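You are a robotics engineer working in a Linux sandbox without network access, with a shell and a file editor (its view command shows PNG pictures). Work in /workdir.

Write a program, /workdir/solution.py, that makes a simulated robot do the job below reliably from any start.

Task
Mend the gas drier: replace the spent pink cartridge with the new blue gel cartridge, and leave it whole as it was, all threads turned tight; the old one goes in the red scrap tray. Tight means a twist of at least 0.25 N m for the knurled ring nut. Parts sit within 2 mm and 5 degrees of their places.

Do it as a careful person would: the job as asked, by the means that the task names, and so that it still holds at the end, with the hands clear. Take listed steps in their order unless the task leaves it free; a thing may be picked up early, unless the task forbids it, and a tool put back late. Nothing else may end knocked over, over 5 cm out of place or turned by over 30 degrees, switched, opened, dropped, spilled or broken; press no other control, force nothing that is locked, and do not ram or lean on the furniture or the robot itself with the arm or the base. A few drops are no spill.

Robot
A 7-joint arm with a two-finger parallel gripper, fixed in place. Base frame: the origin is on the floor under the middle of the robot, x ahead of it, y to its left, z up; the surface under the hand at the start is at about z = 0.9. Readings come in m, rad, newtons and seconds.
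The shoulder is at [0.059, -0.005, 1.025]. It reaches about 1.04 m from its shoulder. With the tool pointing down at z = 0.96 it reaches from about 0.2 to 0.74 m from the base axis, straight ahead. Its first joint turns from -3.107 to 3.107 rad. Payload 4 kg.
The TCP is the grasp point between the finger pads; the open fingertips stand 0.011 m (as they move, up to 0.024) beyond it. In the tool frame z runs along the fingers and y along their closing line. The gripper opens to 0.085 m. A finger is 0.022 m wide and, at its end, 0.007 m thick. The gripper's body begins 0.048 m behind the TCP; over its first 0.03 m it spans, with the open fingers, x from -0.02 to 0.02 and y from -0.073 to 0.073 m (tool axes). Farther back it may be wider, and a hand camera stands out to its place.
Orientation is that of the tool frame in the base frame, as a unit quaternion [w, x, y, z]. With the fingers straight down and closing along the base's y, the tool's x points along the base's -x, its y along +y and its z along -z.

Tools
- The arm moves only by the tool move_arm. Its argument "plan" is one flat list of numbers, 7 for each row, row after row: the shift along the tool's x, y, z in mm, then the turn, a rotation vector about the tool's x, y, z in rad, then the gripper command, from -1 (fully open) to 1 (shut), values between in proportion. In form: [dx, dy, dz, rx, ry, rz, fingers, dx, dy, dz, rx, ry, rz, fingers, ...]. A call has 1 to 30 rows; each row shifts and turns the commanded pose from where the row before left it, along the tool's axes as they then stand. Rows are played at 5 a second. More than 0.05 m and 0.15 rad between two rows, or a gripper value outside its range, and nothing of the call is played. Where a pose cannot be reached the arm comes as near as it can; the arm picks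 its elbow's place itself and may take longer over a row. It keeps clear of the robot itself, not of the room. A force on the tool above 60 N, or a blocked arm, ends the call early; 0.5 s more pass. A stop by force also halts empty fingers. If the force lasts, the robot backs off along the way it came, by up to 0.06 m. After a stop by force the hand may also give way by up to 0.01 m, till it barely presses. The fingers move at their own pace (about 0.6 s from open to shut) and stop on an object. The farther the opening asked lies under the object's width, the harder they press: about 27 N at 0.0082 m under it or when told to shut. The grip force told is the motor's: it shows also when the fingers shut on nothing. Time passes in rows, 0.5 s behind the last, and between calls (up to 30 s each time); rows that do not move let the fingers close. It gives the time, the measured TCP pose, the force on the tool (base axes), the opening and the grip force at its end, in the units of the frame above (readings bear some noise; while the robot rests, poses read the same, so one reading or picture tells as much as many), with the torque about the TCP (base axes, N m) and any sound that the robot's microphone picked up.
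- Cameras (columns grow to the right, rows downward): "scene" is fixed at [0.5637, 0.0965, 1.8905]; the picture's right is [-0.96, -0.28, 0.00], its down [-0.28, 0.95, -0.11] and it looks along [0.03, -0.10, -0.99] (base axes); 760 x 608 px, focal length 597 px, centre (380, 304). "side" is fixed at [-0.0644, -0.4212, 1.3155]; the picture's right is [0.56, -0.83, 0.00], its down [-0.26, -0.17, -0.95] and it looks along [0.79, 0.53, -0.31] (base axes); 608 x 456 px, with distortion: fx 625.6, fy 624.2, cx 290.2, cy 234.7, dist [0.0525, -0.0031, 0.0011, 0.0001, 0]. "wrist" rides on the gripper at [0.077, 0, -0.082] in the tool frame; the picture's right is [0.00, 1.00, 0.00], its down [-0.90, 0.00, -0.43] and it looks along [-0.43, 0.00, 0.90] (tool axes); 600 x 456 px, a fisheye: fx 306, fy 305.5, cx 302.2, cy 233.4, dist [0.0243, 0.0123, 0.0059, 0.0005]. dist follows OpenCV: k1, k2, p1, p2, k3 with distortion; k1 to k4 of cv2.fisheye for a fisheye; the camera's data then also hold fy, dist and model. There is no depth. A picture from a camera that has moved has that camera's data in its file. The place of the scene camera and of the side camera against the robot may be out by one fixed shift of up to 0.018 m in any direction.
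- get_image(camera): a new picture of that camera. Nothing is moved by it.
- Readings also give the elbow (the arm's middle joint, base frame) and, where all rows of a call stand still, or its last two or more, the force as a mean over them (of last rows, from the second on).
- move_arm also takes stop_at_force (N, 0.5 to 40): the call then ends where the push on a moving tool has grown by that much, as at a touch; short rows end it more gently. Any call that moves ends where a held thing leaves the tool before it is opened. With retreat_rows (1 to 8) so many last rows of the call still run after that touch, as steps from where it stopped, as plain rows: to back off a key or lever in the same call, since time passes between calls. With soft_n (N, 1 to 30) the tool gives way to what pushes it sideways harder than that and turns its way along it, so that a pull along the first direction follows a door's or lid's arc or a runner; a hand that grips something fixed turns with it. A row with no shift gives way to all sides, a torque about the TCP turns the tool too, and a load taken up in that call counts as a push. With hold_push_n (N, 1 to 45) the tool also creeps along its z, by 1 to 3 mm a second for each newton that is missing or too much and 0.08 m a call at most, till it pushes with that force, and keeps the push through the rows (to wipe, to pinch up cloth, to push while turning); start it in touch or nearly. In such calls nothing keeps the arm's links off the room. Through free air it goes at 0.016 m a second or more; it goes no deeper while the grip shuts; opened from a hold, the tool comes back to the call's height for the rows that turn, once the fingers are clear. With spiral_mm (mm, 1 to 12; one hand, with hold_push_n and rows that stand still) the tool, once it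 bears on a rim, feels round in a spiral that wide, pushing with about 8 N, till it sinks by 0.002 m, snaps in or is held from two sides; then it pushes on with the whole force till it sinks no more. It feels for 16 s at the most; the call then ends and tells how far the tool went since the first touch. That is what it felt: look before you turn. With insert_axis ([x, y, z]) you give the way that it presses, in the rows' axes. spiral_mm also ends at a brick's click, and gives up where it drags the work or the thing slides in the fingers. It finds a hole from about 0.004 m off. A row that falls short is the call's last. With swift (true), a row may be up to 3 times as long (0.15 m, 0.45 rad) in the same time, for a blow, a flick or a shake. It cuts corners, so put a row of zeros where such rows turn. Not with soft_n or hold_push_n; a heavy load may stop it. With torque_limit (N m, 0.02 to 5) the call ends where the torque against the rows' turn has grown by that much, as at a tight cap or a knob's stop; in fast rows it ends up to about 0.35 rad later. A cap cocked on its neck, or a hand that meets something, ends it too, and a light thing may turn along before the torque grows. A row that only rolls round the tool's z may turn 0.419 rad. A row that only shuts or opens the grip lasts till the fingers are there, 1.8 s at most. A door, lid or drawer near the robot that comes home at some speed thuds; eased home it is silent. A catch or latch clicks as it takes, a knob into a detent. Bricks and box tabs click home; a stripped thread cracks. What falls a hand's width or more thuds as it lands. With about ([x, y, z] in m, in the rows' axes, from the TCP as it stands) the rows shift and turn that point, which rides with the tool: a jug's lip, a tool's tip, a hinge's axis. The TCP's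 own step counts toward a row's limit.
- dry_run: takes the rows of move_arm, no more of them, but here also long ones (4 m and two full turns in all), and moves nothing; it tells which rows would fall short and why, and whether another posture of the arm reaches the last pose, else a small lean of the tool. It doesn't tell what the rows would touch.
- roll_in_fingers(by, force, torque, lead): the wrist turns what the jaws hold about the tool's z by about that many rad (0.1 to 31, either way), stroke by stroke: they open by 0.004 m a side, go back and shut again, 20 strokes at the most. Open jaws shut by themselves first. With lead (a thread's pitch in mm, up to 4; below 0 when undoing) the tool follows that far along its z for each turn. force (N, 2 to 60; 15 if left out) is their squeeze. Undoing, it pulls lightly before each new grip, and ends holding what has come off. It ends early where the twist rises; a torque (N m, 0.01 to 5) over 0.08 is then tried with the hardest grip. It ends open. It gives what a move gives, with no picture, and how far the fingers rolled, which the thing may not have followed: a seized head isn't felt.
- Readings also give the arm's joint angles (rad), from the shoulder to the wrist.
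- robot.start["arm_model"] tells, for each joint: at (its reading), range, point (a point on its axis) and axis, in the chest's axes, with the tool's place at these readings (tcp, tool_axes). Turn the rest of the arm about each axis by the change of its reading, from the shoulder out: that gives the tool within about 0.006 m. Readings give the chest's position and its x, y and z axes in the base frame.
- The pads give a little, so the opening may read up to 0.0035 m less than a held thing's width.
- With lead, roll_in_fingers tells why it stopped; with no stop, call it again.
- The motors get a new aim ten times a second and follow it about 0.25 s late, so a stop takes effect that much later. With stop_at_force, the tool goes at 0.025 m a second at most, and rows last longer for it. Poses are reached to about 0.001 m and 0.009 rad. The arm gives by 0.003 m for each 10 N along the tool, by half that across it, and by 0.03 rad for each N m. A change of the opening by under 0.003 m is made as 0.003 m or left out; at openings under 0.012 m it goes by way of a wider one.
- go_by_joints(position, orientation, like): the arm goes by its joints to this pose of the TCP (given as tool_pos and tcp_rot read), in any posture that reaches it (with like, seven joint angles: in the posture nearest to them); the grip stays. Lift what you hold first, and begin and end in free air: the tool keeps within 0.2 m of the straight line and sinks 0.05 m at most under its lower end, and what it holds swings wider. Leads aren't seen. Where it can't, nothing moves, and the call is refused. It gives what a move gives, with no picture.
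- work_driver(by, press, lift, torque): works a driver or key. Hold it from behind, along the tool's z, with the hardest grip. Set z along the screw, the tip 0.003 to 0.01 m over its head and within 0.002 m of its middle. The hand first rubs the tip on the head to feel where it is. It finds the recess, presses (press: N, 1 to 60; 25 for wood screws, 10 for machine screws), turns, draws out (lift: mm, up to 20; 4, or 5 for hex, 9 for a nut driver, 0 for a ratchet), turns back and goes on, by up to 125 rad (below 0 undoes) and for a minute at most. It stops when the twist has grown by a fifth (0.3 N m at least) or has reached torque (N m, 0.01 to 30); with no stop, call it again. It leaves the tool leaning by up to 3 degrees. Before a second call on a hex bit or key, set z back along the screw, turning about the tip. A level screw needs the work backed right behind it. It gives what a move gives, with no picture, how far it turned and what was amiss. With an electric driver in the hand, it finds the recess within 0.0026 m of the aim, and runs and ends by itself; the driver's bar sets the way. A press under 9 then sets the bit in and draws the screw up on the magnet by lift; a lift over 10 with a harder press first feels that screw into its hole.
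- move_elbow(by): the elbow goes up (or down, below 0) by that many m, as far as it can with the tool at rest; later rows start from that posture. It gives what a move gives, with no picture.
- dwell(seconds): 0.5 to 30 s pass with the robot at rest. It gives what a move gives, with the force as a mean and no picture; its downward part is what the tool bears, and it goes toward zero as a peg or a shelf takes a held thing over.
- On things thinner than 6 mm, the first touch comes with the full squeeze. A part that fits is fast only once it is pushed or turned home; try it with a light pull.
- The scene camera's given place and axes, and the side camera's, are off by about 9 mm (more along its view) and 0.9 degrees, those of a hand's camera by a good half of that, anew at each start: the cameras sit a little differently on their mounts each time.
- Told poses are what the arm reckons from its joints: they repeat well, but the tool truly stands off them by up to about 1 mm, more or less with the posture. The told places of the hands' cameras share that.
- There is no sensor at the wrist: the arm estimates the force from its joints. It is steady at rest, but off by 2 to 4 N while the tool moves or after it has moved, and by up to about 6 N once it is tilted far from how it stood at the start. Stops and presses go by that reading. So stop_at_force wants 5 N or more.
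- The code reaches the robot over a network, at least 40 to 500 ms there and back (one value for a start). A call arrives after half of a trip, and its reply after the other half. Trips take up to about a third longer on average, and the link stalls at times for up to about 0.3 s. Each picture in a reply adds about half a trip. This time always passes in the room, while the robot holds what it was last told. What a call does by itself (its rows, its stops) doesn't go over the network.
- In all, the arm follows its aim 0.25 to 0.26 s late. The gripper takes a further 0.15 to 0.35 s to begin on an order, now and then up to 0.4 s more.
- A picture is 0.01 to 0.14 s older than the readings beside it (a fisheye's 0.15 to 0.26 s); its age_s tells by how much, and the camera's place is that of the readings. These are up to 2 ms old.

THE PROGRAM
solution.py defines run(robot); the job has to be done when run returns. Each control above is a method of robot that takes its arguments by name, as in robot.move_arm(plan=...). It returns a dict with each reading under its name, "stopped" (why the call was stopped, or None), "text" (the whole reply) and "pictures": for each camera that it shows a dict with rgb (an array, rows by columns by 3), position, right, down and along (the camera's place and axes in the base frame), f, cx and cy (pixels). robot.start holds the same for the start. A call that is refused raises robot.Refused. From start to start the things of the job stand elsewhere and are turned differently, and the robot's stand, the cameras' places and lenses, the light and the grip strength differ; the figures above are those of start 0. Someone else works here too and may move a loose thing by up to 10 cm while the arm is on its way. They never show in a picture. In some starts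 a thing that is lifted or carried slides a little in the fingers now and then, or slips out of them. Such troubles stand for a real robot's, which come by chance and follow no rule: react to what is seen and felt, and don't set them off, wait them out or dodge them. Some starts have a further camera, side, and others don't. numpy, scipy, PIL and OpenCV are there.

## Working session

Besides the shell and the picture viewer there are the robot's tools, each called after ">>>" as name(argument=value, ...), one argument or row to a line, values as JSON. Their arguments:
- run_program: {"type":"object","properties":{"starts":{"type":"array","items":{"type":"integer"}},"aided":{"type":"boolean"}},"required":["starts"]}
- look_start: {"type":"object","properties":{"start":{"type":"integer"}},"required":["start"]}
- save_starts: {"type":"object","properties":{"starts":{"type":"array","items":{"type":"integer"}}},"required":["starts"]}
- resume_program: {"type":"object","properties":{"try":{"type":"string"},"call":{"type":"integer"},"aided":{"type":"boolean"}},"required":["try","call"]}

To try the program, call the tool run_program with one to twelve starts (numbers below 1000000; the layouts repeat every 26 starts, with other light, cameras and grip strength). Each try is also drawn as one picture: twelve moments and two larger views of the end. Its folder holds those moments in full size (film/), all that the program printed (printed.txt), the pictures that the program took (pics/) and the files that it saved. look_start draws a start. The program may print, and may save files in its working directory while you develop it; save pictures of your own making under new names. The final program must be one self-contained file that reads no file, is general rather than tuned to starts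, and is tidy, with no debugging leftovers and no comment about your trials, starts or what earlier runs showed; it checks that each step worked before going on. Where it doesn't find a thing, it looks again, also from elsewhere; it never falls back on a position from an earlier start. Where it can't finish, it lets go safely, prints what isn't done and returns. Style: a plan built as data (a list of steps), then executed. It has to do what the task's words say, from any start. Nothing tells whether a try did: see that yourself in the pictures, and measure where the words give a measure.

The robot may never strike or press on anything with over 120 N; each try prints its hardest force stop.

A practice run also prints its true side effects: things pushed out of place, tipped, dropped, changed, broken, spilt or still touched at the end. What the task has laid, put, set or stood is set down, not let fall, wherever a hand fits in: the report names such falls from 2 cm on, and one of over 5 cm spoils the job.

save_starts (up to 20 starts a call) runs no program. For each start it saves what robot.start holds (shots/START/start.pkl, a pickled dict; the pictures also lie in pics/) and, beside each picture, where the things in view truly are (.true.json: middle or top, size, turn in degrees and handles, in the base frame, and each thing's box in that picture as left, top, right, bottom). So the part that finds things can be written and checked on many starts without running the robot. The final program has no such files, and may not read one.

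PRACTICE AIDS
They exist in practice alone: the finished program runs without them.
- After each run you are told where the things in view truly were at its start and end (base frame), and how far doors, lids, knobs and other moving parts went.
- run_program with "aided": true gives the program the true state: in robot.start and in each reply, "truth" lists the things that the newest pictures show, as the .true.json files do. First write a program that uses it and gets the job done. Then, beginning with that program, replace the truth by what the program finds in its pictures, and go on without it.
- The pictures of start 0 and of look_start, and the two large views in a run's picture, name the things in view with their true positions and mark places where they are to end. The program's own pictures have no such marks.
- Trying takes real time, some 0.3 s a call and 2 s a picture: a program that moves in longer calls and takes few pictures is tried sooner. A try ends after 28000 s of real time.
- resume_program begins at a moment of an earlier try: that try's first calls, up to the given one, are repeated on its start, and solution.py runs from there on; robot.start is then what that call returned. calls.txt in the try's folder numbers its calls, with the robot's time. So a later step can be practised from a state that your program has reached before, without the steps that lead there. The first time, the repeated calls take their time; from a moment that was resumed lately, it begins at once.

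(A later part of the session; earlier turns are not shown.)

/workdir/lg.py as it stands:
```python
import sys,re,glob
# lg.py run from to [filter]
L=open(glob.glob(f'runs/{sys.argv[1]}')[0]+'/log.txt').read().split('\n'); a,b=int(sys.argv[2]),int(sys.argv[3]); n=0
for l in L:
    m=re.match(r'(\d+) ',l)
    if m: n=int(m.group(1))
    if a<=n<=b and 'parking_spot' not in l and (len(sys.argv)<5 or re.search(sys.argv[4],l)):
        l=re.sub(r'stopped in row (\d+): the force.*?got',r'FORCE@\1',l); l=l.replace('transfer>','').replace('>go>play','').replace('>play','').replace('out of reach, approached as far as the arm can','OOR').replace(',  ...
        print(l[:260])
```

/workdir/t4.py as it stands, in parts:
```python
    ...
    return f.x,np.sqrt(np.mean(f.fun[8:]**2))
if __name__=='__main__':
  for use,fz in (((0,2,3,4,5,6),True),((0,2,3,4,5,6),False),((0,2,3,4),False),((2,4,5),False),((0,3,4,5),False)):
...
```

View /workdir/runs/012_start5/film.png

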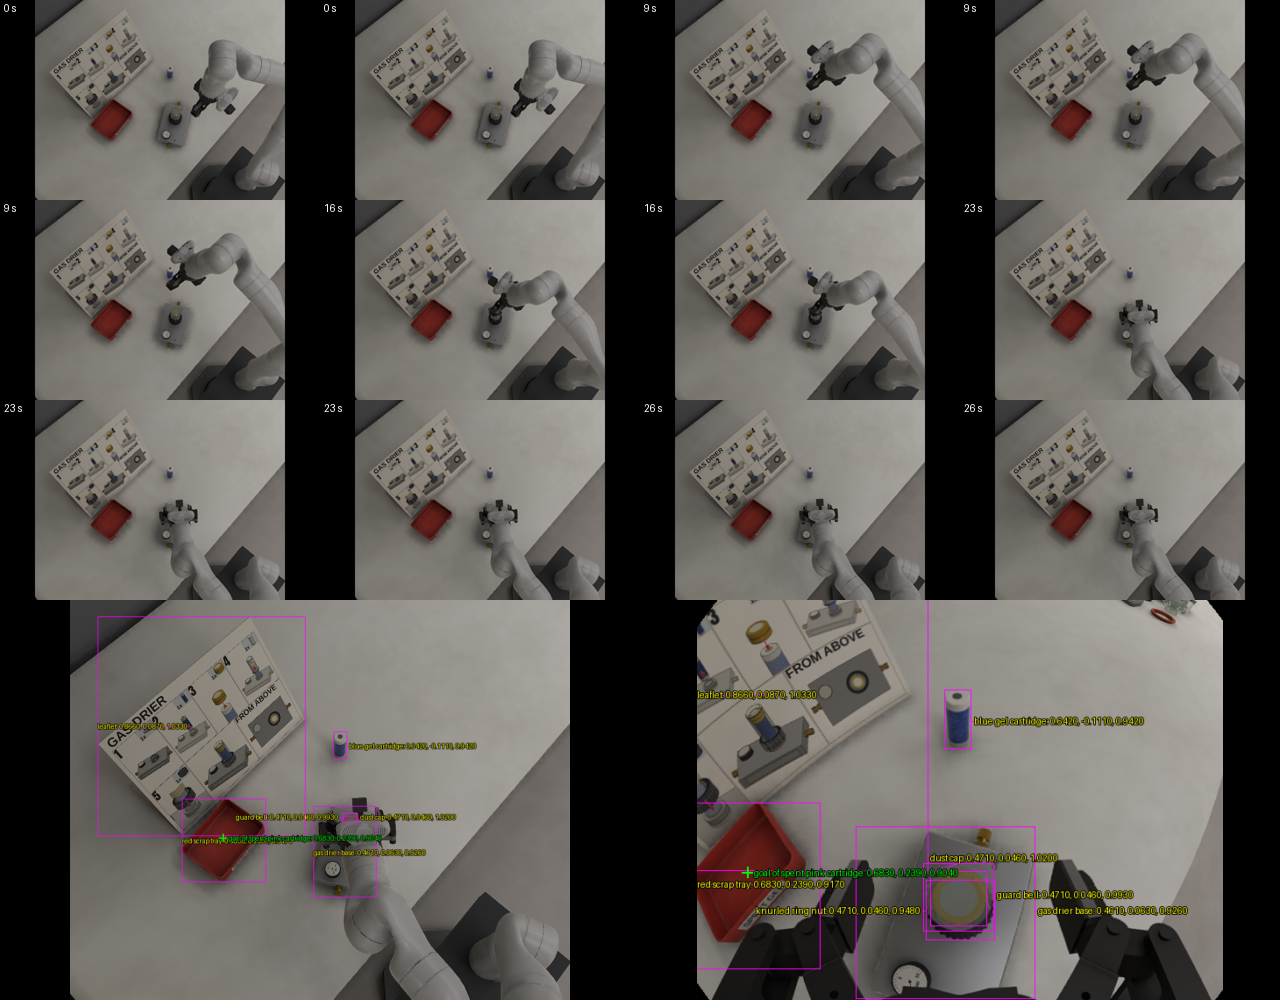

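```bash
cd /workdir; cat > pv.py <<'E'
import sys,re,glob,cv2,json,numpy as np
def index(run):
    d=glob.glob(f'/workdir/runs/{run}')[0]; L=open(d+'/log.txt').read().split('\n')
    P=[(int(l.split()[0]),l.split()[2],i) for i,l in enumerate(L) if re.match(r'\d+ PIC',l)]
    F=sorted(glob.glob(d+'/pics/*_wrist.png'),key=lambda f:int(f.split('/')[-1].split('_')[0]))
    F=F[len(F)-len(P):]
    return {n:(f,who,L[i+1:i+4]) for (n,who,i),f in zip(P,F)},L
def load(f):
    d=json.load(open(f[:-4]+'.json')); d['rgb']=cv2.imread(f)[:,:,::-1].copy(); return d
def mount(L):
    l=[x for x in L if 'CAL' in x][-1]; return np.array(eval(l[l.index('['):l.index(']')+1]))
if __name__=='__main__':
    # pv.py cols scale crop run:n,n,n ...
    cols,s=int(sys.argv[1]),float(sys.argv[2]); crop=None if sys.argv[3]=='-' else list(map(int,sys.argv[3].split(','))); ims=[]
    for a in sys.argv[4:]:
        run,ns=a.split(':'); I,_=index(run)
        for n in map(int,ns.split(',')):
            im=cv2.imread(I[n][0])
            if crop: im=im[crop[1]:crop[3],crop[0]:crop[2]]
            im=cv2.resize(im,None,fx=s,fy=s,interpolation=cv2.INTER_CUBIC if s>1 else cv2.INTER_AREA); cv2.putText(im,f"{run.split('start')[-1]}:{n}",(3,15),0,0.5,(0,255,255),1); ims.append(im)
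    while len(ims)%cols: ims.append(ims[0]*0)
    cv2.imwrite('/workdir/v/m.png',np.vstack([np.hstack(ims[i:i+cols]) for i in range(0,len(ims),cols)]))
E
python3 pv.py 6 1 150,130,450,456 012_start21:118,120,126,130,141,166; python3 lg.py 012_start1 270 340 'stroke u|stopped|PRINT|F.*tighten_nut>stroke 1|tighten_nut>stroke [2-9][0-9]' | tail -12; python3 lg.py 012_start1 1 400 'KNURL|SEAL|set_down [TF]|check_hold' | cut -c1-120
```

```text
    stroke undone 300
    stroke undone 240
    stroke undone 180
    stroke undone 120
    stroke undone 60
    stroke undone -0
331 t=776.7 tighten_nut>stroke 24 [.4637 -.4283 .9575] F [-.2 .1 2.0] Tz .19 o .058 43.4 stopped in row 9: the torque grew by the amount asked; the commanded pose is now the measured one | nut[.464 -.43 .948]y-7.0t0
    stroke undone -21
335 t=785.1 tighten_nut>stroke 24 [.4635 -.4293 .958] F [3.1 -.5 2.9] Tz -.83 o .0571 39.3 stopped in row 8: the torque grew by the amount asked; the commanded pose is now the measured one | base[.483 -.423 .926]y-164.0t0 blue[.464 -.428 .978]y124.0t0 cap[.464
    stroke undone -39
PRINT Done: turn the ring nut tight
PRINT Done: take the hand away
    circle KNURL guess [ .465  -.4323  1.0744] -> [ .4636 -.4303  1.0744] r=3.80
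    check_hold None foot [ .4649 -.4314  1.0719] rel [  .3   1.  -54.2] lean 25 rel heading -0
    circle KNURL guess [ .3879 -.1943  1.0753] -> [ .3881 -.1953  1.0753] r=28.07
    check_hold None foot [ .3877 -.1946  1.0582] rel [  .5   .5 -59.3] lean 25 rel heading -38
    set_down True foot [ .4241 -.2883  .9044] rel [  .3   .7 -59.3] lean 25 rel heading -30
    circle KNURL guess [ .4243 -.2877  .924 ] -> [ .4226 -.2854  .924 ] r=31.88
    check_hold None foot [ .4643 -.4324  1.0498] rel [  .2   .1 -24.9] lean 25 rel heading -0
    check_hold None foot [ .3087 -.31    1.0488] rel [ -.3  -.2 -25.3] lean 25 rel heading -43
    set_down True foot [ .3006 -.4095  .8994] rel [ -.2  -.1 -25.3] lean 25 rel heading -35
    check_hold None foot [ .4641 -.4325  1.016 ] rel [ -.1  -.  -6. ] lean 25 rel heading 0
    check_hold None foot [ .6074 -.1517  1.0158] rel [  .1  -.4 -59.8] lean 25 rel heading -12
    set_down True foot [ .7036 -.1943  .9035] rel [  .2  -.2 -59.8] lean 25 rel heading -10
    check_hold None foot [ .3181 -.6358  1.0156] rel [ -.3  -.4 -59.4] lean 25 rel heading 0
    check_hold None foot [ .4162 -.3817  1.0163] rel [ -.2  -.9 -59.3] lean 25 rel heading -0
    circle SEAL guess [ .464  -.4325  .95  ] -> [ .4639 -.4317  .95  ] r=17.66
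    set_down True foot [ .4634 -.4326  .9361] rel [ -.2  -1.1 -59.3] lean 25 rel heading 0
    check_hold None foot [ .3195 -.4577  1.049 ] rel [ -.6   .3 -25. ] lean 25 rel heading -52
    check_hold None foot [ .4162 -.381   1.0495] rel [ -.1  -.1 -24.9] lean 25 rel heading 0
    set_down True foot [ .4648 -.4324  1.011 ] rel [ -.2  -.1 -24.9] lean 25 rel heading 0
    circle KNURL guess [ .4226 -.2854  .924 ] -> [ .4233 -.2878  .924 ] r=29.96
    circle KNURL guess [ .4233 -.2878  .924 ] -> [ .4233 -.2886  .924 ] r=29.65
    circle KNURL guess [ .4243 -.2892  1.0751] -> [ .4242 -.2889  1.0751] r=3.17
    check_hold None foot [ .4248 -.2898  1.0694] rel [  1.1  -.9 -58.4] lean 25 rel heading -25
    circle KNURL guess [ .4181 -.3823  1.0743] -> [ .4182 -.3823  1.0743] r=28.72
    check_hold None foot [ .4181 -.3821  1.0608] rel [  1.5  -.2 -6. ] lean 25 rel heading 0
    set_down True foot [ .4648 -.4328  .9563] rel [  1.1  -.3 -6. ] lean 25 rel heading -0
```

View /workdir/v/m.png

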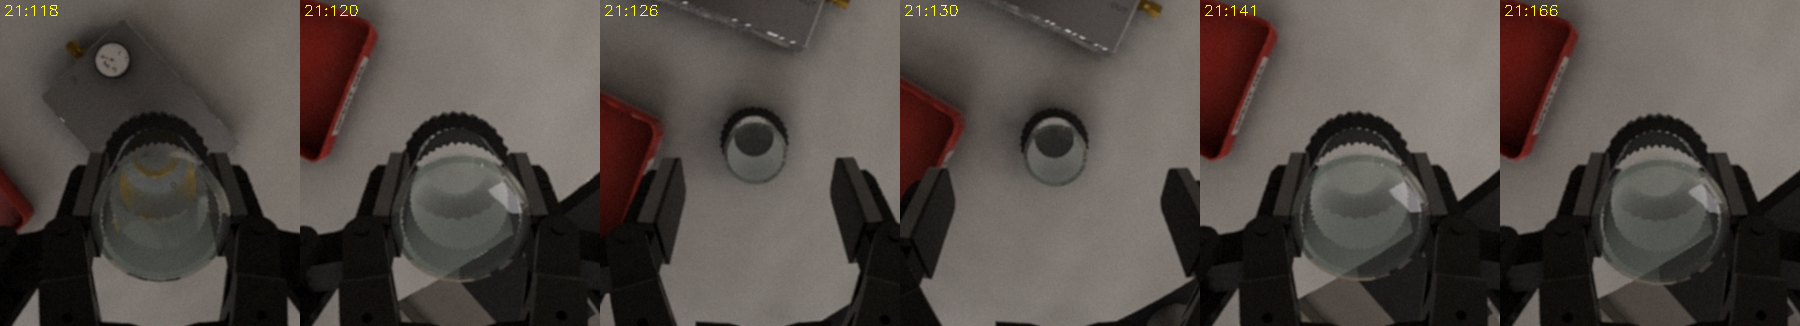

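```bash
cd /workdir; ls; wc -l job.py; sed -n 1,330p job.py
```

```text
__pycache__
data.py
harness.py
job.py
kin.py
lg.py
lib.py
m.py
motion.py
obs.pkl
pics
pv.py
runs
shots
solution.py
start0
t1.py
t2.py
t3.py
t4.py
t5.py
t6.py
t7.py
t8.py
v
vis.py
793 job.py
"""Mend the gas drier: swap its spent cartridge for the new one and close it tight again.

Everything is measured with the wrist camera, which is first calibrated on the drier. The ring nut
is turned from the side in short strokes, and it comes off and goes on together with the guard bell.
Lengths are in metres, angles in radians; heights of things are counted from the table.
"""
from collections import namedtuple
from dataclasses import dataclass

import cv2
import numpy as np
from scipy.optimize import least_squares
from scipy.spatial.transform import Rotation

rad = np.radians
UP = np.array([0.0, 0.0, 1.0])
TABLE = 0.9
TRAVEL = TABLE + 0.175      # the pads clear everything on the table at this height
LEAN = rad(25)              # the wrist camera looks straight down at this lean of the tool
TOUCH = 6.0                 # force that counts as a touch
TRIES = 5

# Tints, as weights of red, green and blue.
LIGHT, DARK = (0.4, 0.4, 0.2), (-0.4, -0.4, -0.2)
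YELLOW, BLUE, RED = (0.5, 0.5, -1), (-0.5, -0.5, 1), (1, -0.5, -0.5)


@dataclass(frozen=True)
class Mark:
    """A level circle on a thing, seen as an edge at which a tint rises outward."""
    tint: tuple
    radius: float
    contrast: float
    share: float = 0.6          # so much of it has to be seen
    rough: float = 0.0005       # how far its edge may stray from a circle
    thickness: float = 0.0      # set where the edge is the outline of a cylinder


DISC = Mark(YELLOW, 0.012, 0.15)                        # grey middle of the dust cap
DOT = Mark(LIGHT, 0.006, 0.15)                          # port on top of a cartridge
DIAL = Mark(DARK, 0.016, 0.8)                           # face of the gauge
SEAL = Mark(LIGHT, 0.018, 0.5)                          # O-ring of the empty socket
KNURL = Mark(LIGHT, 0.029, 0.5, 0.22, 0.0012, 0.024)    # outline of the ring nut


@dataclass(frozen=True)
class Part:
    """A round part that stands upright. Its heights are counted from its foot."""
    name: str
    tint: tuple
    width: float
    height: float
    grip: float                 # where the middle of the pads takes it
    mark: Mark
    mark_height: float
    seat: float                 # height of its foot in the drier
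    leeway: float               # how well the height of its foot is known in the hand
    slide: float                # how far it may slide in the fingers and still be held well
    sag: float = 0.0            # how far its loose nut drops when it is lifted


OLD = Part("spent cartridge", RED, 0.030, 0.085, 0.059, DOT, 0.085, 0.036, 0.005, 0.012)
NEW = Part("new cartridge", BLUE, 0.030, 0.085, 0.059, DOT, 0.085, 0.036, 0.005, 0.012)
CAP = Part("dust cap", YELLOW, 0.035, 0.018, 0.025, DISC, 0.018, 0.111, 0.004, 0.003)
BELL = Part("bell with nut", DARK, 0.042, 0.090, 0.064, KNURL, 0.024, 0.048, 0.012, 0.012, 0.012)

SOCKET_HEIGHT, DIAL_HEIGHT, DIAL_SPAN = 0.050, 0.046, 0.083
TRAY_FLOOR, TRAY_RIM = 0.004, 0.034
NUT_WIDTH, NUT_GRIP, NUT_LEAN = 0.058, 0.054, rad(52)
PITCH, THREAD_TURNS, STROKE = 0.002, 3.0, rad(60)
TIGHT = 0.5                 # twist at which a stroke stops: twice what is asked, as the reading is coarse

Circle = namedtuple("Circle", "centre radius")


class Setback(Exception):
    """An attempt went wrong and may be repeated."""


class Unfinished(Exception):
    """A step cannot be done."""


def at(xy, z):
    return np.array([xy[0], xy[1], z], float)


def apart(a, b):
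    """Distance between places, seen from above."""
    return np.linalg.norm(np.asarray(a)[..., :2] - np.asarray(b)[..., :2], axis=-1)


def way(angle):
    return np.array([np.cos(angle), np.sin(angle), 0.0])


def attitude(heading, lean):
    """Tool axes with the camera towards heading and the fingers leaning that way from straight down."""
    return Rotation.from_euler("ZYX", [heading, -lean, np.pi]).as_matrix()


# ---------------------------------------------------------------------------------------- seeing

def tint(rgb, weights):
    return (np.log(rgb + 6) @ weights).astype(np.float32)


def blur(image, cells):
    return cv2.GaussianBlur(image, (0, 0), cells)


def clearance(mask, cell):
    """Distance from each cell to the nearest one outside the mask."""
    return cv2.distanceTransform(np.pad(mask, 1).astype(np.uint8), cv2.DIST_L2, 5)[1:-1, 1:-1] * cell


def grid(middle, half, cell):
    """Points of a level square."""
    n = round(half / cell)
    x, y = np.mgrid[-n:n + 1, -n:n + 1] * cell
    return middle + np.dstack([x, y, np.zeros_like(x)])


def ring(radius, width, cell):
    """A kernel that averages over a ring, and the outward direction at each of its cells."""
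    offsets = grid(np.zeros(3), radius + 3 * width, cell)[..., :2]
    distance = np.linalg.norm(offsets, axis=-1)
    weight = np.exp(-0.5 * ((distance - radius) / width) ** 2)
    return weight / weight.sum(), offsets / (distance[..., None] + 1e-9)


def peaks(score, points, least, count=4):
    """The best few places of a score map, 4 cm or more apart."""
    for _ in range(count):
        best = np.unravel_index(score.argmax(), score.shape)
        if score[best] < least:
            return
        yield points[best]
        score = np.where(apart(points, points[best]) < 0.04, -np.inf, score)


def camera_pose(picture, mount):
    """The told pose of the camera, corrected by a shift and a turn in its own axes."""
    axes = np.array([picture["right"], picture["down"], picture["along"]], float).T
    return picture["position"] + axes @ mount[:3], axes @ Rotation.from_rotvec(mount[3:]).as_matrix()


class View:
    """A wrist picture, read on level planes."""
    CELL = 0.002

    def __init__(self, picture, mount):
        self.picture, self.rgb = picture, np.asarray(picture["rgb"], np.float32)
        self.eye, self.axes = camera_pose(picture, mount)

    def colours(self, points):
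        """The colour seen at each point; black outside the picture."""
        lens = self.picture
        x, y, z = np.moveaxis((points - self.eye) @ self.axes, -1, 0)
        off_axis = np.hypot(x, y) + 1e-12
        angle = np.arctan2(off_axis, z)
        scale = angle * np.polyval([*lens["dist"][3::-1], 1], angle ** 2) / off_axis
        column, row = lens["f"] * scale * x + lens["cx"], lens["fy"] * scale * y + lens["cy"]
        return cv2.remap(self.rgb, column.astype(np.float32), row.astype(np.float32), cv2.INTER_LINEAR)

    def roundness(self, mark, points, cell, radii):
        """For each radius and point, how well a circle round that point follows the mark's edge."""
        shade = blur(tint(self.colours(points), mark.tint), max(1.6 * mark.rough / cell, 0.8))
        slope = np.stack(np.gradient(shade)) * 0.002 / cell
        slope /= np.linalg.norm(slope, axis=0) + mark.contrast / 2
        rings = [ring(radius, max(mark.rough, 0.7 * cell), cell) for radius in radii]
        return np.array([sum(cv2.filter2D(slope[i], -1, weight * outward[..., i]) for i in (0, 1))
                         for weight, outward in rings])

    def circle(self, mark, guess, search, scales=(0.92, 1.08)):
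        """The mark as seen on the level of guess and within search of it, or None."""
        cell = 0.8 * mark.rough if search < 0.05 else 0.001
        radii = np.arange(scales[0] * mark.radius, scales[1] * mark.radius + mark.rough / 2, mark.rough)
        points = grid(guess, search + radii[-1] + 0.003, cell)
        score = np.where(apart(points, guess) <= search, self.roundness(mark, points, cell, radii), -1)
        for centre in peaks(score.max(axis=0), points, 0.1, count=2):
            radius = radii[score[:, apart(points, centre) < cell / 2].argmax()]
            found = self.trace(mark, centre, radius)
            if found and scales[0] - 0.03 < found.radius / mark.radius < scales[1] + 0.03:
                return found
        return None

    def trace(self, mark, centre, radius):
        """Fit a circle to the mark's edge, found along spokes near the given circle."""
        spokes = np.array([way(a) for a in np.linspace(0, 2 * np.pi, 90, endpoint=False)])
        steps, each = np.arange(-25, 26) * mark.rough / 5, np.arange(len(spokes))
        for _ in range(3):
            drop = mark.thickness * (spokes @ (self.eye - centre) > radius)
            points = centre + spokes[:, None] * (radius + steps)[:, None] - drop[:, None, None] * UP
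            rgb = cv2.GaussianBlur(self.colours(points), (0, 0), sigmaX=4, sigmaY=0.7)
            inner, outer = rgb[:, 5:-15], rgb[:, 15:-5]
            k = ((outer - inner) @ mark.tint).argmax(axis=1)
            rise = (tint(outer, mark.tint) - tint(inner, mark.tint))[each, k]
            edge = points[each, k + 10][(rise > mark.contrast / 3) & (k > 0) & (k < inner.shape[1] - 1)]
            if len(edge) < mark.share * len(spokes):
                return None
            fit = least_squares(lambda q: apart(edge, q) - q[2], at(centre, radius),
                                loss="cauchy", f_scale=mark.rough / 2, x_scale=0.001)
            centre, radius = at(fit.x, centre[2]), fit.x[2]
        return Circle(centre, radius) if (abs(fit.fun) < mark.rough).sum() >= mark.share * len(spokes) else None

    def bare(self, points):
        """Which points of a grid on the table lie in the widest stretch without any edge."""
        rgb = self.colours(points)
        smooth = np.hypot(*np.gradient(blur(tint(rgb, LIGHT), 1.2))) < 0.02
        inside = clearance(smooth & (rgb.max(axis=-1) > 8), self.CELL) > 0.008
        _, labels = cv2.connectedComponents(inside.astype(np.uint8), connectivity=4)
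        near = apart(points, points[len(points) // 2, len(points) // 2]) < 0.22
        return inside & (labels == np.bincount(labels[inside & near], minlength=1).argmax())

    def find_drier(self, mark, height):
        """Where the drier's axis is: the mark that crowns it, with the gauge beside it."""
        points = grid(at(self.eye, TABLE + DIAL_HEIGHT), 0.4, 0.001)
        for dial in peaks(self.roundness(DIAL, points, 0.001, [DIAL.radius])[0], points, 0.25):
            around = grid(at(dial, TABLE + height), 0.12, 0.001)
            score = self.roundness(mark, around, 0.001, [mark.radius])[0]
            for guess in peaks(np.where(abs(apart(around, dial) - DIAL_SPAN) < 0.01, score, -1), around, 0.3, 2):
                if found := self.circle(mark, guess, 0.004):
                    return found.centre
        return None

    def find_standing(self, part):
        """Where the part stands on the table: its colour on an upright line with bare table around."""
        points = grid(at(self.eye, TABLE), 0.45, self.CELL)
        bare = self.bare(points)
        if not bare.any():
            return None
        levels = np.linspace(0.2, 0.7, 4) * part.mark_height
        colour = np.mean([tint(self.colours(points + z * UP), part.tint) for z in levels], axis=0)
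        colour = blur(colour, part.width / 5 / self.CELL) - np.median(colour[bare])
        around = cv2.filter2D(bare.astype(np.float32), -1, ring(0.035 + part.width / 2, 0.006, self.CELL)[0])
        for guess in peaks(np.where(around > 0.25, colour, 0), points, 0.15, 8):
            if found := self.circle(part.mark, guess + part.mark_height * UP, 0.03):
                return found.centre
        return None

    def find_tray(self):
        """The place deepest inside the red tray."""
        points = grid(at(self.eye, TABLE + TRAY_RIM), 0.45, self.CELL)
        rgb = self.colours(points)
        redness = blur(tint(rgb, RED), 1.5)
        depth = clearance(redness > np.median(redness[rgb.max(axis=-1) > 8]) + 0.6, self.CELL)
        return points[depth > 0.9 * depth.max()].mean(axis=0) if depth.max() > 0.04 else None


def calibrate(sightings):
    """The correction of the camera's mount that makes all sightings of each mark agree, and the misfit."""
    marks = list(dict.fromkeys(mark for _, mark, _ in sightings))

    def misfit(q):
        errors = [q[:3] / 0.008, q[3:6] / 0.01]
        for view, mark, seen in sightings:
            eye, axes = camera_pose(view.picture, q[:6])
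            ray = axes @ view.axes.T @ (seen.centre - view.eye)
            scale = (seen.centre[2] - eye[2]) / ray[2]
            place = q[6:].reshape(-1, 2)[marks.index(mark)]
            errors += [((eye + scale * ray)[:2] - place) / 0.0004, [(scale * seen.radius - mark.radius) / 0.00015]]
        return np.concatenate(errors)

    places = [next(seen.centre[:2] for _, m, seen in sightings if m == mark) for mark in marks]
    fit = least_squares(misfit, np.concatenate([np.zeros(6), *places]), x_scale=0.001)
    return fit.x[:6], np.sqrt(np.mean(fit.fun[6:] ** 2))


# ---------------------------------------------------------------------------------------- moving

class Arm:
    """Moves the middle of the finger pads; the tool's attitude is a heading and a lean."""
    SHOULDER = np.array([0.06, 0.0, 1.025])
    UPPER, FORE, HAND = 0.421, 0.314, 0.315     # shoulder to elbow to wrist to the pads
    PADS = 0.005                                # the middle of the pads lies this far beyond the TCP
    OPEN = 0.085

    def __init__(self, robot):
        self.robot, self.reply, self.fingers = robot, robot.start, -1.0
        self.heading = self.bearing(self.reply["tool_pos"]) + self.reply["joint angles"][6]
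        self.adopt()

    def bearing(self, place):
        return np.arctan2(place[1] - self.SHOULDER[1], place[0] - self.SHOULDER[0])

    def measured(self):
        axes = Rotation.from_quat(np.roll(self.reply["tcp_rot"], -1)).as_matrix()
        return self.reply["tool_pos"] + self.PADS * axes[:, 2], axes

    def adopt(self, share=1.0):
        """Rows are relative, so draw the reckoned pose towards the measured one."""
        pos, axes = self.measured()
        if share < 1:
            pos = self.pos + share * (pos - self.pos)
            turn = Rotation.from_matrix(axes @ self.axes.T).as_rotvec()
            axes = Rotation.from_rotvec(share * turn).as_matrix() @ self.axes
        else:
            self.heading += (np.arctan2(axes[0, 1], -axes[1, 1]) - self.heading + np.pi) % (2 * np.pi) - np.pi
            self.lean = np.arctan2(axes[2, 0], -axes[2, 2])
        self.pos, self.axes = pos, axes

    def ease(self, pos, heading, lean):
        """How far the joints stay from their limits at a pose; below zero it is out of reach."""
        axes, a, b = attitude(heading, lean), self.UPPER, self.FORE
        wrist = pos - self.HAND * axes[:, 2] - self.SHOULDER
        span = np.linalg.norm(wrist)
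        if not a - b < span < a + b:
            return -1 - abs(span - a)
        elbow = np.arccos((span ** 2 - a * a - b * b) / (2 * a * b))
        rise = np.arcsin(wrist[2] / span) - np.arccos((span ** 2 + b * b - a * a) / (2 * span * b))
        forearm = np.cos(rise) * way(np.arctan2(wrist[1], wrist[0])) + np.sin(rise) * UP
        bend, hinge = np.arccos(forearm @ axes[:, 2]), np.cross(forearm, axes[:, 2])
        roll = np.arctan2(hinge @ axes[:, 0], -hinge @ axes[:, 1])
        return min(2.53 - elbow, elbow - 0.3, 2.04 - bend, bend - 0.25, 3.05 - abs(roll))

    def stance(self, place, heights, lean, short=0.0):
        """The easiest heading for working at a place, also from short of it, and its ease."""
        def ease(heading):
            return min(0.35, *(self.ease(at(place, z) - back * way(heading), heading, lean)
                               for z in heights for back in (0, short)))
        heading = max(self.bearing(place) - rad(np.arange(0, 75, 5)), key=ease)
        return heading, ease(heading)

    def play(self, pos, heading, lean, step, turn, **limits):
        """Go straight to a pose, starting and ending gently. Returns why it stopped short, or None."""
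        swing = np.array([heading - self.heading, lean - self.lean])
        count = int(np.ceil(max(np.linalg.norm(pos - self.pos) / step, np.linalg.norm(swing) / turn, 0.5)))
        shares = np.cumsum([0.5, *[1] * (count - 1), 0.4, 0.1, 0]) / count
        tcp, axes, rows = self.pos - self.PADS * self.axes[:, 2], self.axes, []
```

```bash
cd /workdir; sed -n 330,760p job.py
```

```text
        tcp, axes, rows = self.pos - self.PADS * self.axes[:, 2], self.axes, []
        for share in shares:
            next_axes = attitude(*([self.heading, self.lean] + share * swing))
            next_tcp = self.pos + share * (pos - self.pos) - self.PADS * next_axes[:, 2]
            rows.append([*(1000 * (next_tcp - tcp) @ axes),
                         *Rotation.from_matrix(axes.T @ next_axes).as_rotvec(), self.fingers])
            tcp, axes = next_tcp, next_axes
        self.pos, self.axes, self.heading, self.lean = pos, axes, heading, lean
        for first in range(0, len(rows), 30):
            self.reply = self.robot.move_arm(plan=np.ravel(rows[first:first + 30]).tolist(), **limits)
            if self.reply["stopped"]:
                self.adopt()
                return self.reply["stopped"]
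        return None

    def go(self, pos, heading=None, lean=None, step=0.035, **limits):
        """Move through free air."""
        heading, lean = self.heading if heading is None else heading, self.lean if lean is None else lean
        for _ in range(2):
            if stopped := self.play(pos, heading, lean, step, 0.13, **limits):
                raise Setback(f"the arm was stopped ({stopped})")
            if np.linalg.norm(self.measured()[0] - pos) < 0.002:
                return self.adopt(0.5)
            self.adopt()
        if np.linalg.norm(self.pos - pos) > 0.005:
            raise Setback("the arm fell short of its aim")

    def lower(self, z, step=0.002):
        """Go down to z or until something is touched, and tell whether it was."""
        return bool(self.play(at(self.pos, z), self.heading, self.lean, step, 0.13, stop_at_force=TOUCH))

    def rise(self, z):
        if self.pos[2] < z - 0.002:
            self.go(at(self.pos, z))

    def jaws(self, width):
        self.fingers = 1 - 2 * min(width, self.OPEN) / self.OPEN
        self.reply = self.robot.move_arm(plan=[0.0] * 6 + [self.fingers])

    def holds(self, width):
        return self.fingers > 0.9 and abs(self.reply["opening"] - width) < 0.004


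# --------------------------------------------------------------------------------------- the job

class Job:
    def __init__(self, robot):
        self.robot, self.arm = robot, Arm(robot)
        self.mount = np.zeros(6)            # correction of the wrist camera's told pose
        self.drier = self.tray = None       # where they were seen last
        self.stack = [OLD, CAP, BELL]       # what is in the drier, from below
        self.places = {}                    # where the other parts stand
        self.cells = self.free = None       # map of bare table round the drier
        self.held = self.hold = None        # the part in the hand, and its foot in the tool's axes
        self.held_radius = None             # true radius of its mark, as this camera sees it
        self.undone = 0.0                   # how far the nut has been turned back

    # Looking

    def look(self):
        return View(self.robot.get_image(camera="wrist")["pictures"]["wrist"], self.mount)

    def scan(self, name, finder, near):
        """Look from high up, from one place after another, until finder has something."""
        arm = self.arm
        arm.rise(TRAVEL)
        bearing = arm.bearing(near)
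        for aside, reach in [(0, 0.45), (-25, 0.5), (25, 0.5), (0, 0.55), (-50, 0.45), (50, 0.45), (0, 0.36),
                             (-80, 0.45), (80, 0.45)]:
            angle = np.clip(bearing + rad(aside), -2.4, 2.4)
            place = at(arm.SHOULDER + reach * way(angle), TABLE + 0.345)
            arm.go(place, arm.stance(place, [place[2]], arm.lean if self.held else LEAN)[0],
                   None if self.held else LEAN)
            if (found := finder(self.look())) is not None:
                return found
        raise Unfinished(f"the {name} was not found")

    def crown(self):
        """The mark that shows the drier's axis from above, and its height."""
        shown = [part for part in self.stack if part is not BELL]
        return (shown[-1].mark, shown[-1].seat + shown[-1].mark_height) if shown else (SEAL, SOCKET_HEIGHT)

    def seek_drier(self):
        near = self.arm.pos if self.drier is None else self.drier
        self.drier = self.scan("drier", lambda view: view.find_drier(*self.crown()), near)

    def see_drier(self, view, search=0.03):
        mark, height = self.crown()
        if found := view.circle(mark, at(self.drier, TABLE + height), search):
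            self.drier = found.centre
        return bool(found)

    def seek(self, part):
        """Find a part that is not where it was thought to be."""
        def finder(view):
            if part in self.stack and (axis := view.find_drier(*self.crown())) is not None:
                return "drier", axis
            place = view.find_standing(part)
            return None if place is None else ("table", place)

        where, place = self.scan(part.name, finder, self.drier)
        if where == "drier":
            self.drier = place
        else:
            self.stack = [other for other in self.stack if other is not part]
            self.places[part] = place

    def see(self, part, search):
        """Measure a part from where the hand is, and tell whether it was seen."""
        if part in self.stack:
            return self.see_drier(self.look(), search)
        if found := self.look().circle(part.mark, self.places[part], search):
            self.places[part] = found.centre
        return bool(found)

    def foot(self, part):
        if part in self.stack:
            return at(self.drier, TABLE + part.seat)
        return self.places[part] - part.mark_height * UP

    def survey(self):
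        """Find the drier, calibrate the camera on its cap and gauge, and map the table round it."""
        arm = self.arm
        arm.jaws(arm.OPEN)
        arm.rise(TABLE + 0.345)
        for attempt in range(3):
            self.seek_drier()
            views, sightings = [], []
            for aside, lean, height in [(60, 25, 0.2), (0, 25, 0.25), (-70, 25, 0.18), (-50, 52, 0.18)]:
                arm.go(at(self.drier, TABLE + height + 0.01 * attempt), arm.bearing(self.drier) + rad(aside), rad(lean))
                views.append(self.look())
                if disc := views[-1].circle(DISC, self.drier, 0.035, (0.85, 1.18)):
                    sightings.append((views[-1], DISC, disc))
                    dial = views[-1].circle(DIAL, at(disc.centre, TABLE + DIAL_HEIGHT), 0.11, (0.9, 1.12))
                    if dial and abs(apart(dial.centre, disc.centre) - DIAL_SPAN) < 0.015:
                        sightings.append((views[-1], DIAL, dial))
            if sum(mark is DISC for _, mark, _ in sightings) == len(views):
                mount, misfit = calibrate(sightings)
                if misfit < 2:
                    self.mount = mount
                    return self.map_table(views)
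        raise Unfinished("the camera could not be calibrated")

    def map_table(self, views):
        """Find the new cartridge and the tray, and note where the table is bare."""
        self.cells = grid(at(self.drier, TABLE), 0.35, View.CELL)
        views = [View(view.picture, self.mount) for view in views]

        def noting(finder):
            return lambda view: views.append(view) or finder(view)

        self.places[NEW] = self.scan(NEW.name, noting(lambda view: view.find_standing(NEW)), self.drier)
        self.tray = views[-1].find_tray()
        if self.tray is None:
            self.tray = self.scan("scrap tray", noting(View.find_tray), self.drier)
        self.free = np.any([view.bare(self.cells) for view in views], axis=0)

    def parking_spot(self):
        """A place on bare table, near the drier, with room for the hand between the tall things."""
        room = clearance(self.free, View.CELL)
        reach, drier_reach = apart(self.cells, Arm.SHOULDER), apart(self.drier, Arm.SHOULDER)
        gap = np.min([apart(self.cells, place) for place in [self.drier, *self.places.values()]], axis=0)
        cost = (apart(self.cells, self.drier) + np.maximum(reach - drier_reach, 0) + 2 * np.maximum(0.42 - reach, 0)
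                - 3 * np.minimum(room, 0.06) - 2 * np.minimum(gap, 0.15))
        usable = (room > 0.04) & (gap > 0.125) & (reach > 0.36) & (reach < min(drier_reach + 0.12, 0.68))
        if not usable.any():
            raise Unfinished("there is no room on the table")
        return self.cells[usable][cost[usable].argmin()]

    # Holding

    def held_foot(self):
        pos, axes = self.arm.measured()
        return pos + axes @ self.hold

    def height_for(self, foot_z):
        """Height of the pads that puts the held part's foot at foot_z."""
        return foot_z - (self.arm.axes @ self.hold)[2]

    def carry_height(self):
        tallest = max(part.seat + part.height for part in self.stack) if self.stack else 0
        return self.height_for(TABLE + max(tallest, BELL.height) + 0.022 + self.held.sag)

    def check_hold(self, view):
        """Measure how the part sits in the fingers now; a poor hold is a setback."""
        part = self.held
        if not self.arm.holds(part.width):
            raise Setback("it slipped out of the fingers")
        pos, axes = self.arm.measured()
        lift = (part.mark_height - part.sag) * UP
        foot = self.held_foot()
        if seen := view.circle(part.mark, foot + lift, 0.015, (0.62 if part.mark is DOT else 0.8, 1.08)):
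            now = view.eye + (seen.centre - view.eye) * self.held_radius / seen.radius - lift
            if apart(now, foot) > 0.004:
                raise Setback("it has turned in the fingers")
            self.hold = (now - pos) @ axes
            if pos[2] - now[2] > part.grip + part.slide:
                raise Setback("it has slid in the fingers")

    def pick(self, part, lean):
        arm = self.arm
        arm.rise(TRAVEL)
        arm.jaws(arm.OPEN)
        for attempt in range(TRIES):
            foot = self.foot(part)
            heading = arm.stance(foot, [foot[2] + part.grip, foot[2] + part.grip + 0.13], lean)[0] - 0.15 * attempt
            arm.go(at(foot, TRAVEL), heading, lean)
            if self.see(part, 0.035):
                arm.go(self.foot(part) + (part.height + 0.035) * UP)
                if self.see(part, 0.006):
                    break
                arm.rise(TRAVEL)
            else:
                self.seek(part)
        else:
            raise Unfinished(f"the {part.name} was not seen from close by")
        foot = self.foot(part)
        arm.go(at(foot, arm.pos[2]), step=0.01)
        arm.jaws(part.width + 0.03)
        if arm.lower(foot[2] + part.grip, step=0.005):
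            raise Setback("the fingers met something on the way down")
        arm.jaws(0)
        if not arm.holds(part.width):
            raise Setback("the fingers missed it")
        self.held_radius = part.mark.radius
        if part is not BELL and (seen := self.look().circle(part.mark, foot + part.mark_height * UP, 0.006)):
            foot, self.held_radius = at(seen.centre, foot[2]), seen.radius
        pos, axes = arm.measured()
        self.held, self.hold = part, (foot - pos) @ axes

    def lift(self):
        """Lift the held part, at first gently and without forcing it, and check the hold."""
        arm, part = self.arm, self.held
        if arm.play(arm.pos + 0.016 * UP, arm.heading, arm.lean, 0.002, 0.13, stop_at_force=9):
            raise Setback("it did not come away")
        below = [other for other in self.stack if other is not part]
        tallest = max([BELL.height] + [other.seat + other.height for other in below])
        arm.go(at(arm.pos, max(self.height_for(TABLE + tallest + 0.022 + part.sag), TRAVEL)), step=0.02)
        self.check_hold(self.look())
        self.stack = below
        self.places.pop(part, None)

    def approach(self, place, foot_z, short):
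        """Carry the part to just short of a place, so that the camera sees both."""
        arm = self.arm
        z = max(self.carry_height(), TRAVEL)
        arm.rise(z)
        heading = arm.stance(place, [self.height_for(foot_z), z], arm.lean, short)[0]
        arm.go(at(place, z) - short * way(heading), heading)
        view = self.look()
        self.check_hold(view)
        return view

    def centre_over(self, place, foot_z):
        """Bring the held part's foot over a place and down to foot_z."""
        arm = self.arm
        arm.go(at(place - arm.axes @ self.hold, arm.pos[2]), step=0.02)
        if self.height_for(foot_z) < arm.pos[2]:
            arm.go(at(arm.pos, self.height_for(foot_z)), step=0.02)
        for _ in range(2):
            error = at(place - self.held_foot(), 0)
            if np.linalg.norm(error) > 0.0003:
                arm.play(arm.pos + error, arm.heading, arm.lean, 0.002, 0.13)

    def set_down(self, foot_z):
        """Lower the held part until it bears, and tell whether that was at foot_z."""
        part = self.held
        touched = self.arm.lower(self.height_for(foot_z - part.leeway - 0.002))
        if not self.arm.holds(part.width):
            raise Setback("it slipped out of the fingers")
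        return touched and abs(self.held_foot()[2] - foot_z) < part.leeway

    def release(self):
        arm = self.arm
        arm.jaws(max(arm.reply["opening"], 0.042) + 0.02)
        self.held = None
        arm.adopt()
        arm.rise(TRAVEL)

    def stand_at(self, place, foot_z):
        part = self.held
        self.centre_over(place, foot_z + part.sag + 0.015)
        if not self.set_down(foot_z):
            raise Setback("it found nothing level to stand on")
        self.places[part] = at(place, foot_z + part.mark_height)

    def into_table(self):
        for _ in range(TRIES):
            spot = self.parking_spot()
            view = self.approach(spot, TABLE, 0.1)
            near = apart(self.cells, spot) < 0.035
            if view.bare(self.cells)[near].mean() > 0.97:
                return self.stand_at(spot, TABLE)
            self.free &= ~near
        raise Unfinished("there is no room on the table")

    def into_tray(self):
        for _ in range(TRIES):
            found = self.approach(self.tray, TABLE, 0.1).find_tray()
            if found is not None and apart(found, self.tray) < 0.03:
                return self.stand_at(found, TABLE + TRAY_FLOOR)
            self.tray = self.scan("scrap tray", View.find_tray, self.tray) if found is None else found
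        raise Unfinished("the scrap tray was not seen from close by")

    def into_drier(self):
        part, seat = self.held, TABLE + self.held.seat
        rim = TABLE + self.crown()[1] + part.sag
        for aside in [(0, 0), (0, 0), (1, 0), (-1, 0), (0, 1), (0, -1)]:
            if not self.see_drier(self.approach(self.drier, seat, 0.07)):
                self.seek_drier()
                continue
            self.centre_over(self.drier + 0.0015 * at(aside, 0), rim + part.leeway + 0.003)
            if self.set_down(seat):
                return self.stack.append(part)
        raise Setback("it did not go home")

    def let_go(self):
        """After a setback: stand down whatever is held, open the hand and lift it clear."""
        arm, part = self.arm, self.held
        if part and arm.holds(part.width):
            if part in self.stack or part in self.places:
                self.set_down(self.foot(part)[2])
            else:
                spot = self.parking_spot()
                arm.rise(self.carry_height())
                arm.go(at(spot, arm.pos[2]), arm.stance(spot, [TABLE + part.grip, arm.pos[2]], arm.lean)[0])
                arm.lower(TABLE + part.grip - 0.002, step=0.003)
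                self.places[part] = at(spot, TABLE + part.mark_height)
        elif part and part not in self.stack:
            self.places.setdefault(part, at(arm.pos, TABLE + part.mark_height))
        self.release()

    def transfer(self, part, put):
        """Take a part from where it is, put it in its new place and see that it stands there."""
        goal = {Job.into_table: self.parking_spot, Job.into_tray: lambda: self.tray,
                Job.into_drier: lambda: self.drier}[put]
        for _ in range(TRIES):
            heights = [TABLE + part.grip, TRAVEL + (0.05 if part is BELL else 0)]
            lean = max(rad([25, 30, 35, 40]), key=lambda lean: min(
                0.25, *(self.arm.stance(place, heights, lean)[1] for place in (self.foot(part), goal()))))
            try:
                self.pick(part, lean)
                self.lift()
                put(self)
                self.release()
                if self.see(part, 0.008):
                    return
                raise Setback("it is not seen where it was put")
            except Setback as setback:
                print(f"{part.name}: {setback}")
                self.let_go()
                if part is BELL and part in self.stack and put is Job.into_table and "come away" in str(setback):
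                    self.undo_nut(1.0)
        raise Unfinished(f"the {part.name} could not be moved")

    # The ring nut

    def reach_nut(self, turning):
        """Bring the open fingers down round the nut. Returns the headings that a stroke runs between."""
        arm = self.arm
        arm.rise(TRAVEL)
        arm.jaws(arm.OPEN)
        for attempt in range(TRIES):
            def ease(heading):
                return min(0.3, *(arm.ease(at(self.drier, z), heading - turn, NUT_LEAN)
                                  for z in (TABLE + NUT_GRIP, TRAVEL) for turn in (0, STROKE)))
            high = max(arm.bearing(self.drier) - rad(np.arange(20, 45, 5)), key=ease)
            arm.go(at(self.drier, TRAVEL + 0.005 * attempt), high - STROKE / 2, NUT_LEAN)
            if self.see_drier(self.look()):
                break
            self.seek_drier()
        else:
            raise Unfinished("the drier was not seen from close by")
        arm.go(at(self.drier, TRAVEL), step=0.01)
        if arm.lower(self.nut_point()[2], step=0.005):
            raise Setback("the hand met something on the way to the nut")
        return (high - STROKE, high)[::turning]

    def nut_point(self):
        return at(self.drier, TABLE + NUT_GRIP + PITCH * np.clip(self.undone / (2 * np.pi), 0, THREAD_TURNS))

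    def stroke(self, start, end, turn=0.13, **limits):
        """Grip the nut, turn it along its thread and let go. Returns why the turn stopped short, or None."""
        arm = self.arm
        arm.go(self.nut_point(), start, NUT_LEAN)
        arm.jaws(0)
        if not arm.holds(NUT_WIDTH):
            raise Setback("the fingers missed the nut")
        self.undone += end - start
        stopped = arm.play(self.nut_point(), end, NUT_LEAN, 0.01, turn, **limits)
        self.undone += arm.heading - end
        arm.jaws(NUT_WIDTH + 0.016)
        arm.adopt()
        return stopped

    def undo_nut(self, turns=THREAD_TURNS + 0.3):
        goal = self.undone + 2 * np.pi * turns
        for _ in range(TRIES):
            try:
                start, end = self.reach_nut(1)
                while self.undone < goal:
                    if stopped := self.stroke(start, end):
                        raise Setback(f"the arm was stopped ({stopped})")
                return self.release()
            except Setback as setback:
                print(f"ring nut: {setback}")
                self.release()
        raise Unfinished("the ring nut could not be undone")

    def tighten_nut(self):
        self.undone = 2 * np.pi * THREAD_TURNS
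        for _ in range(TRIES):
            try:
                start, end = self.reach_nut(-1)
                stops = 0
                while stops < 2:
                    if self.undone < -3 * np.pi:
                        raise Unfinished("the ring nut does not get tight")
                    before = self.undone
                    stopped = self.stroke(start, end, 0.13 if self.undone > 1.5 else 0.05, torque_limit=TIGHT)
                    stops = (stops + 1 if before - self.undone < rad(20) else 1) if stopped else 0
                if self.undone > np.pi:
                    raise Unfinished("the ring nut binds before it is home")
                return self.release()
            except Setback as setback:
                print(f"ring nut: {setback}")
                self.release()
        raise Unfinished("the ring nut could not be tightened")

    def withdraw(self):
        """See that the drier is closed, and take the hand away."""
```

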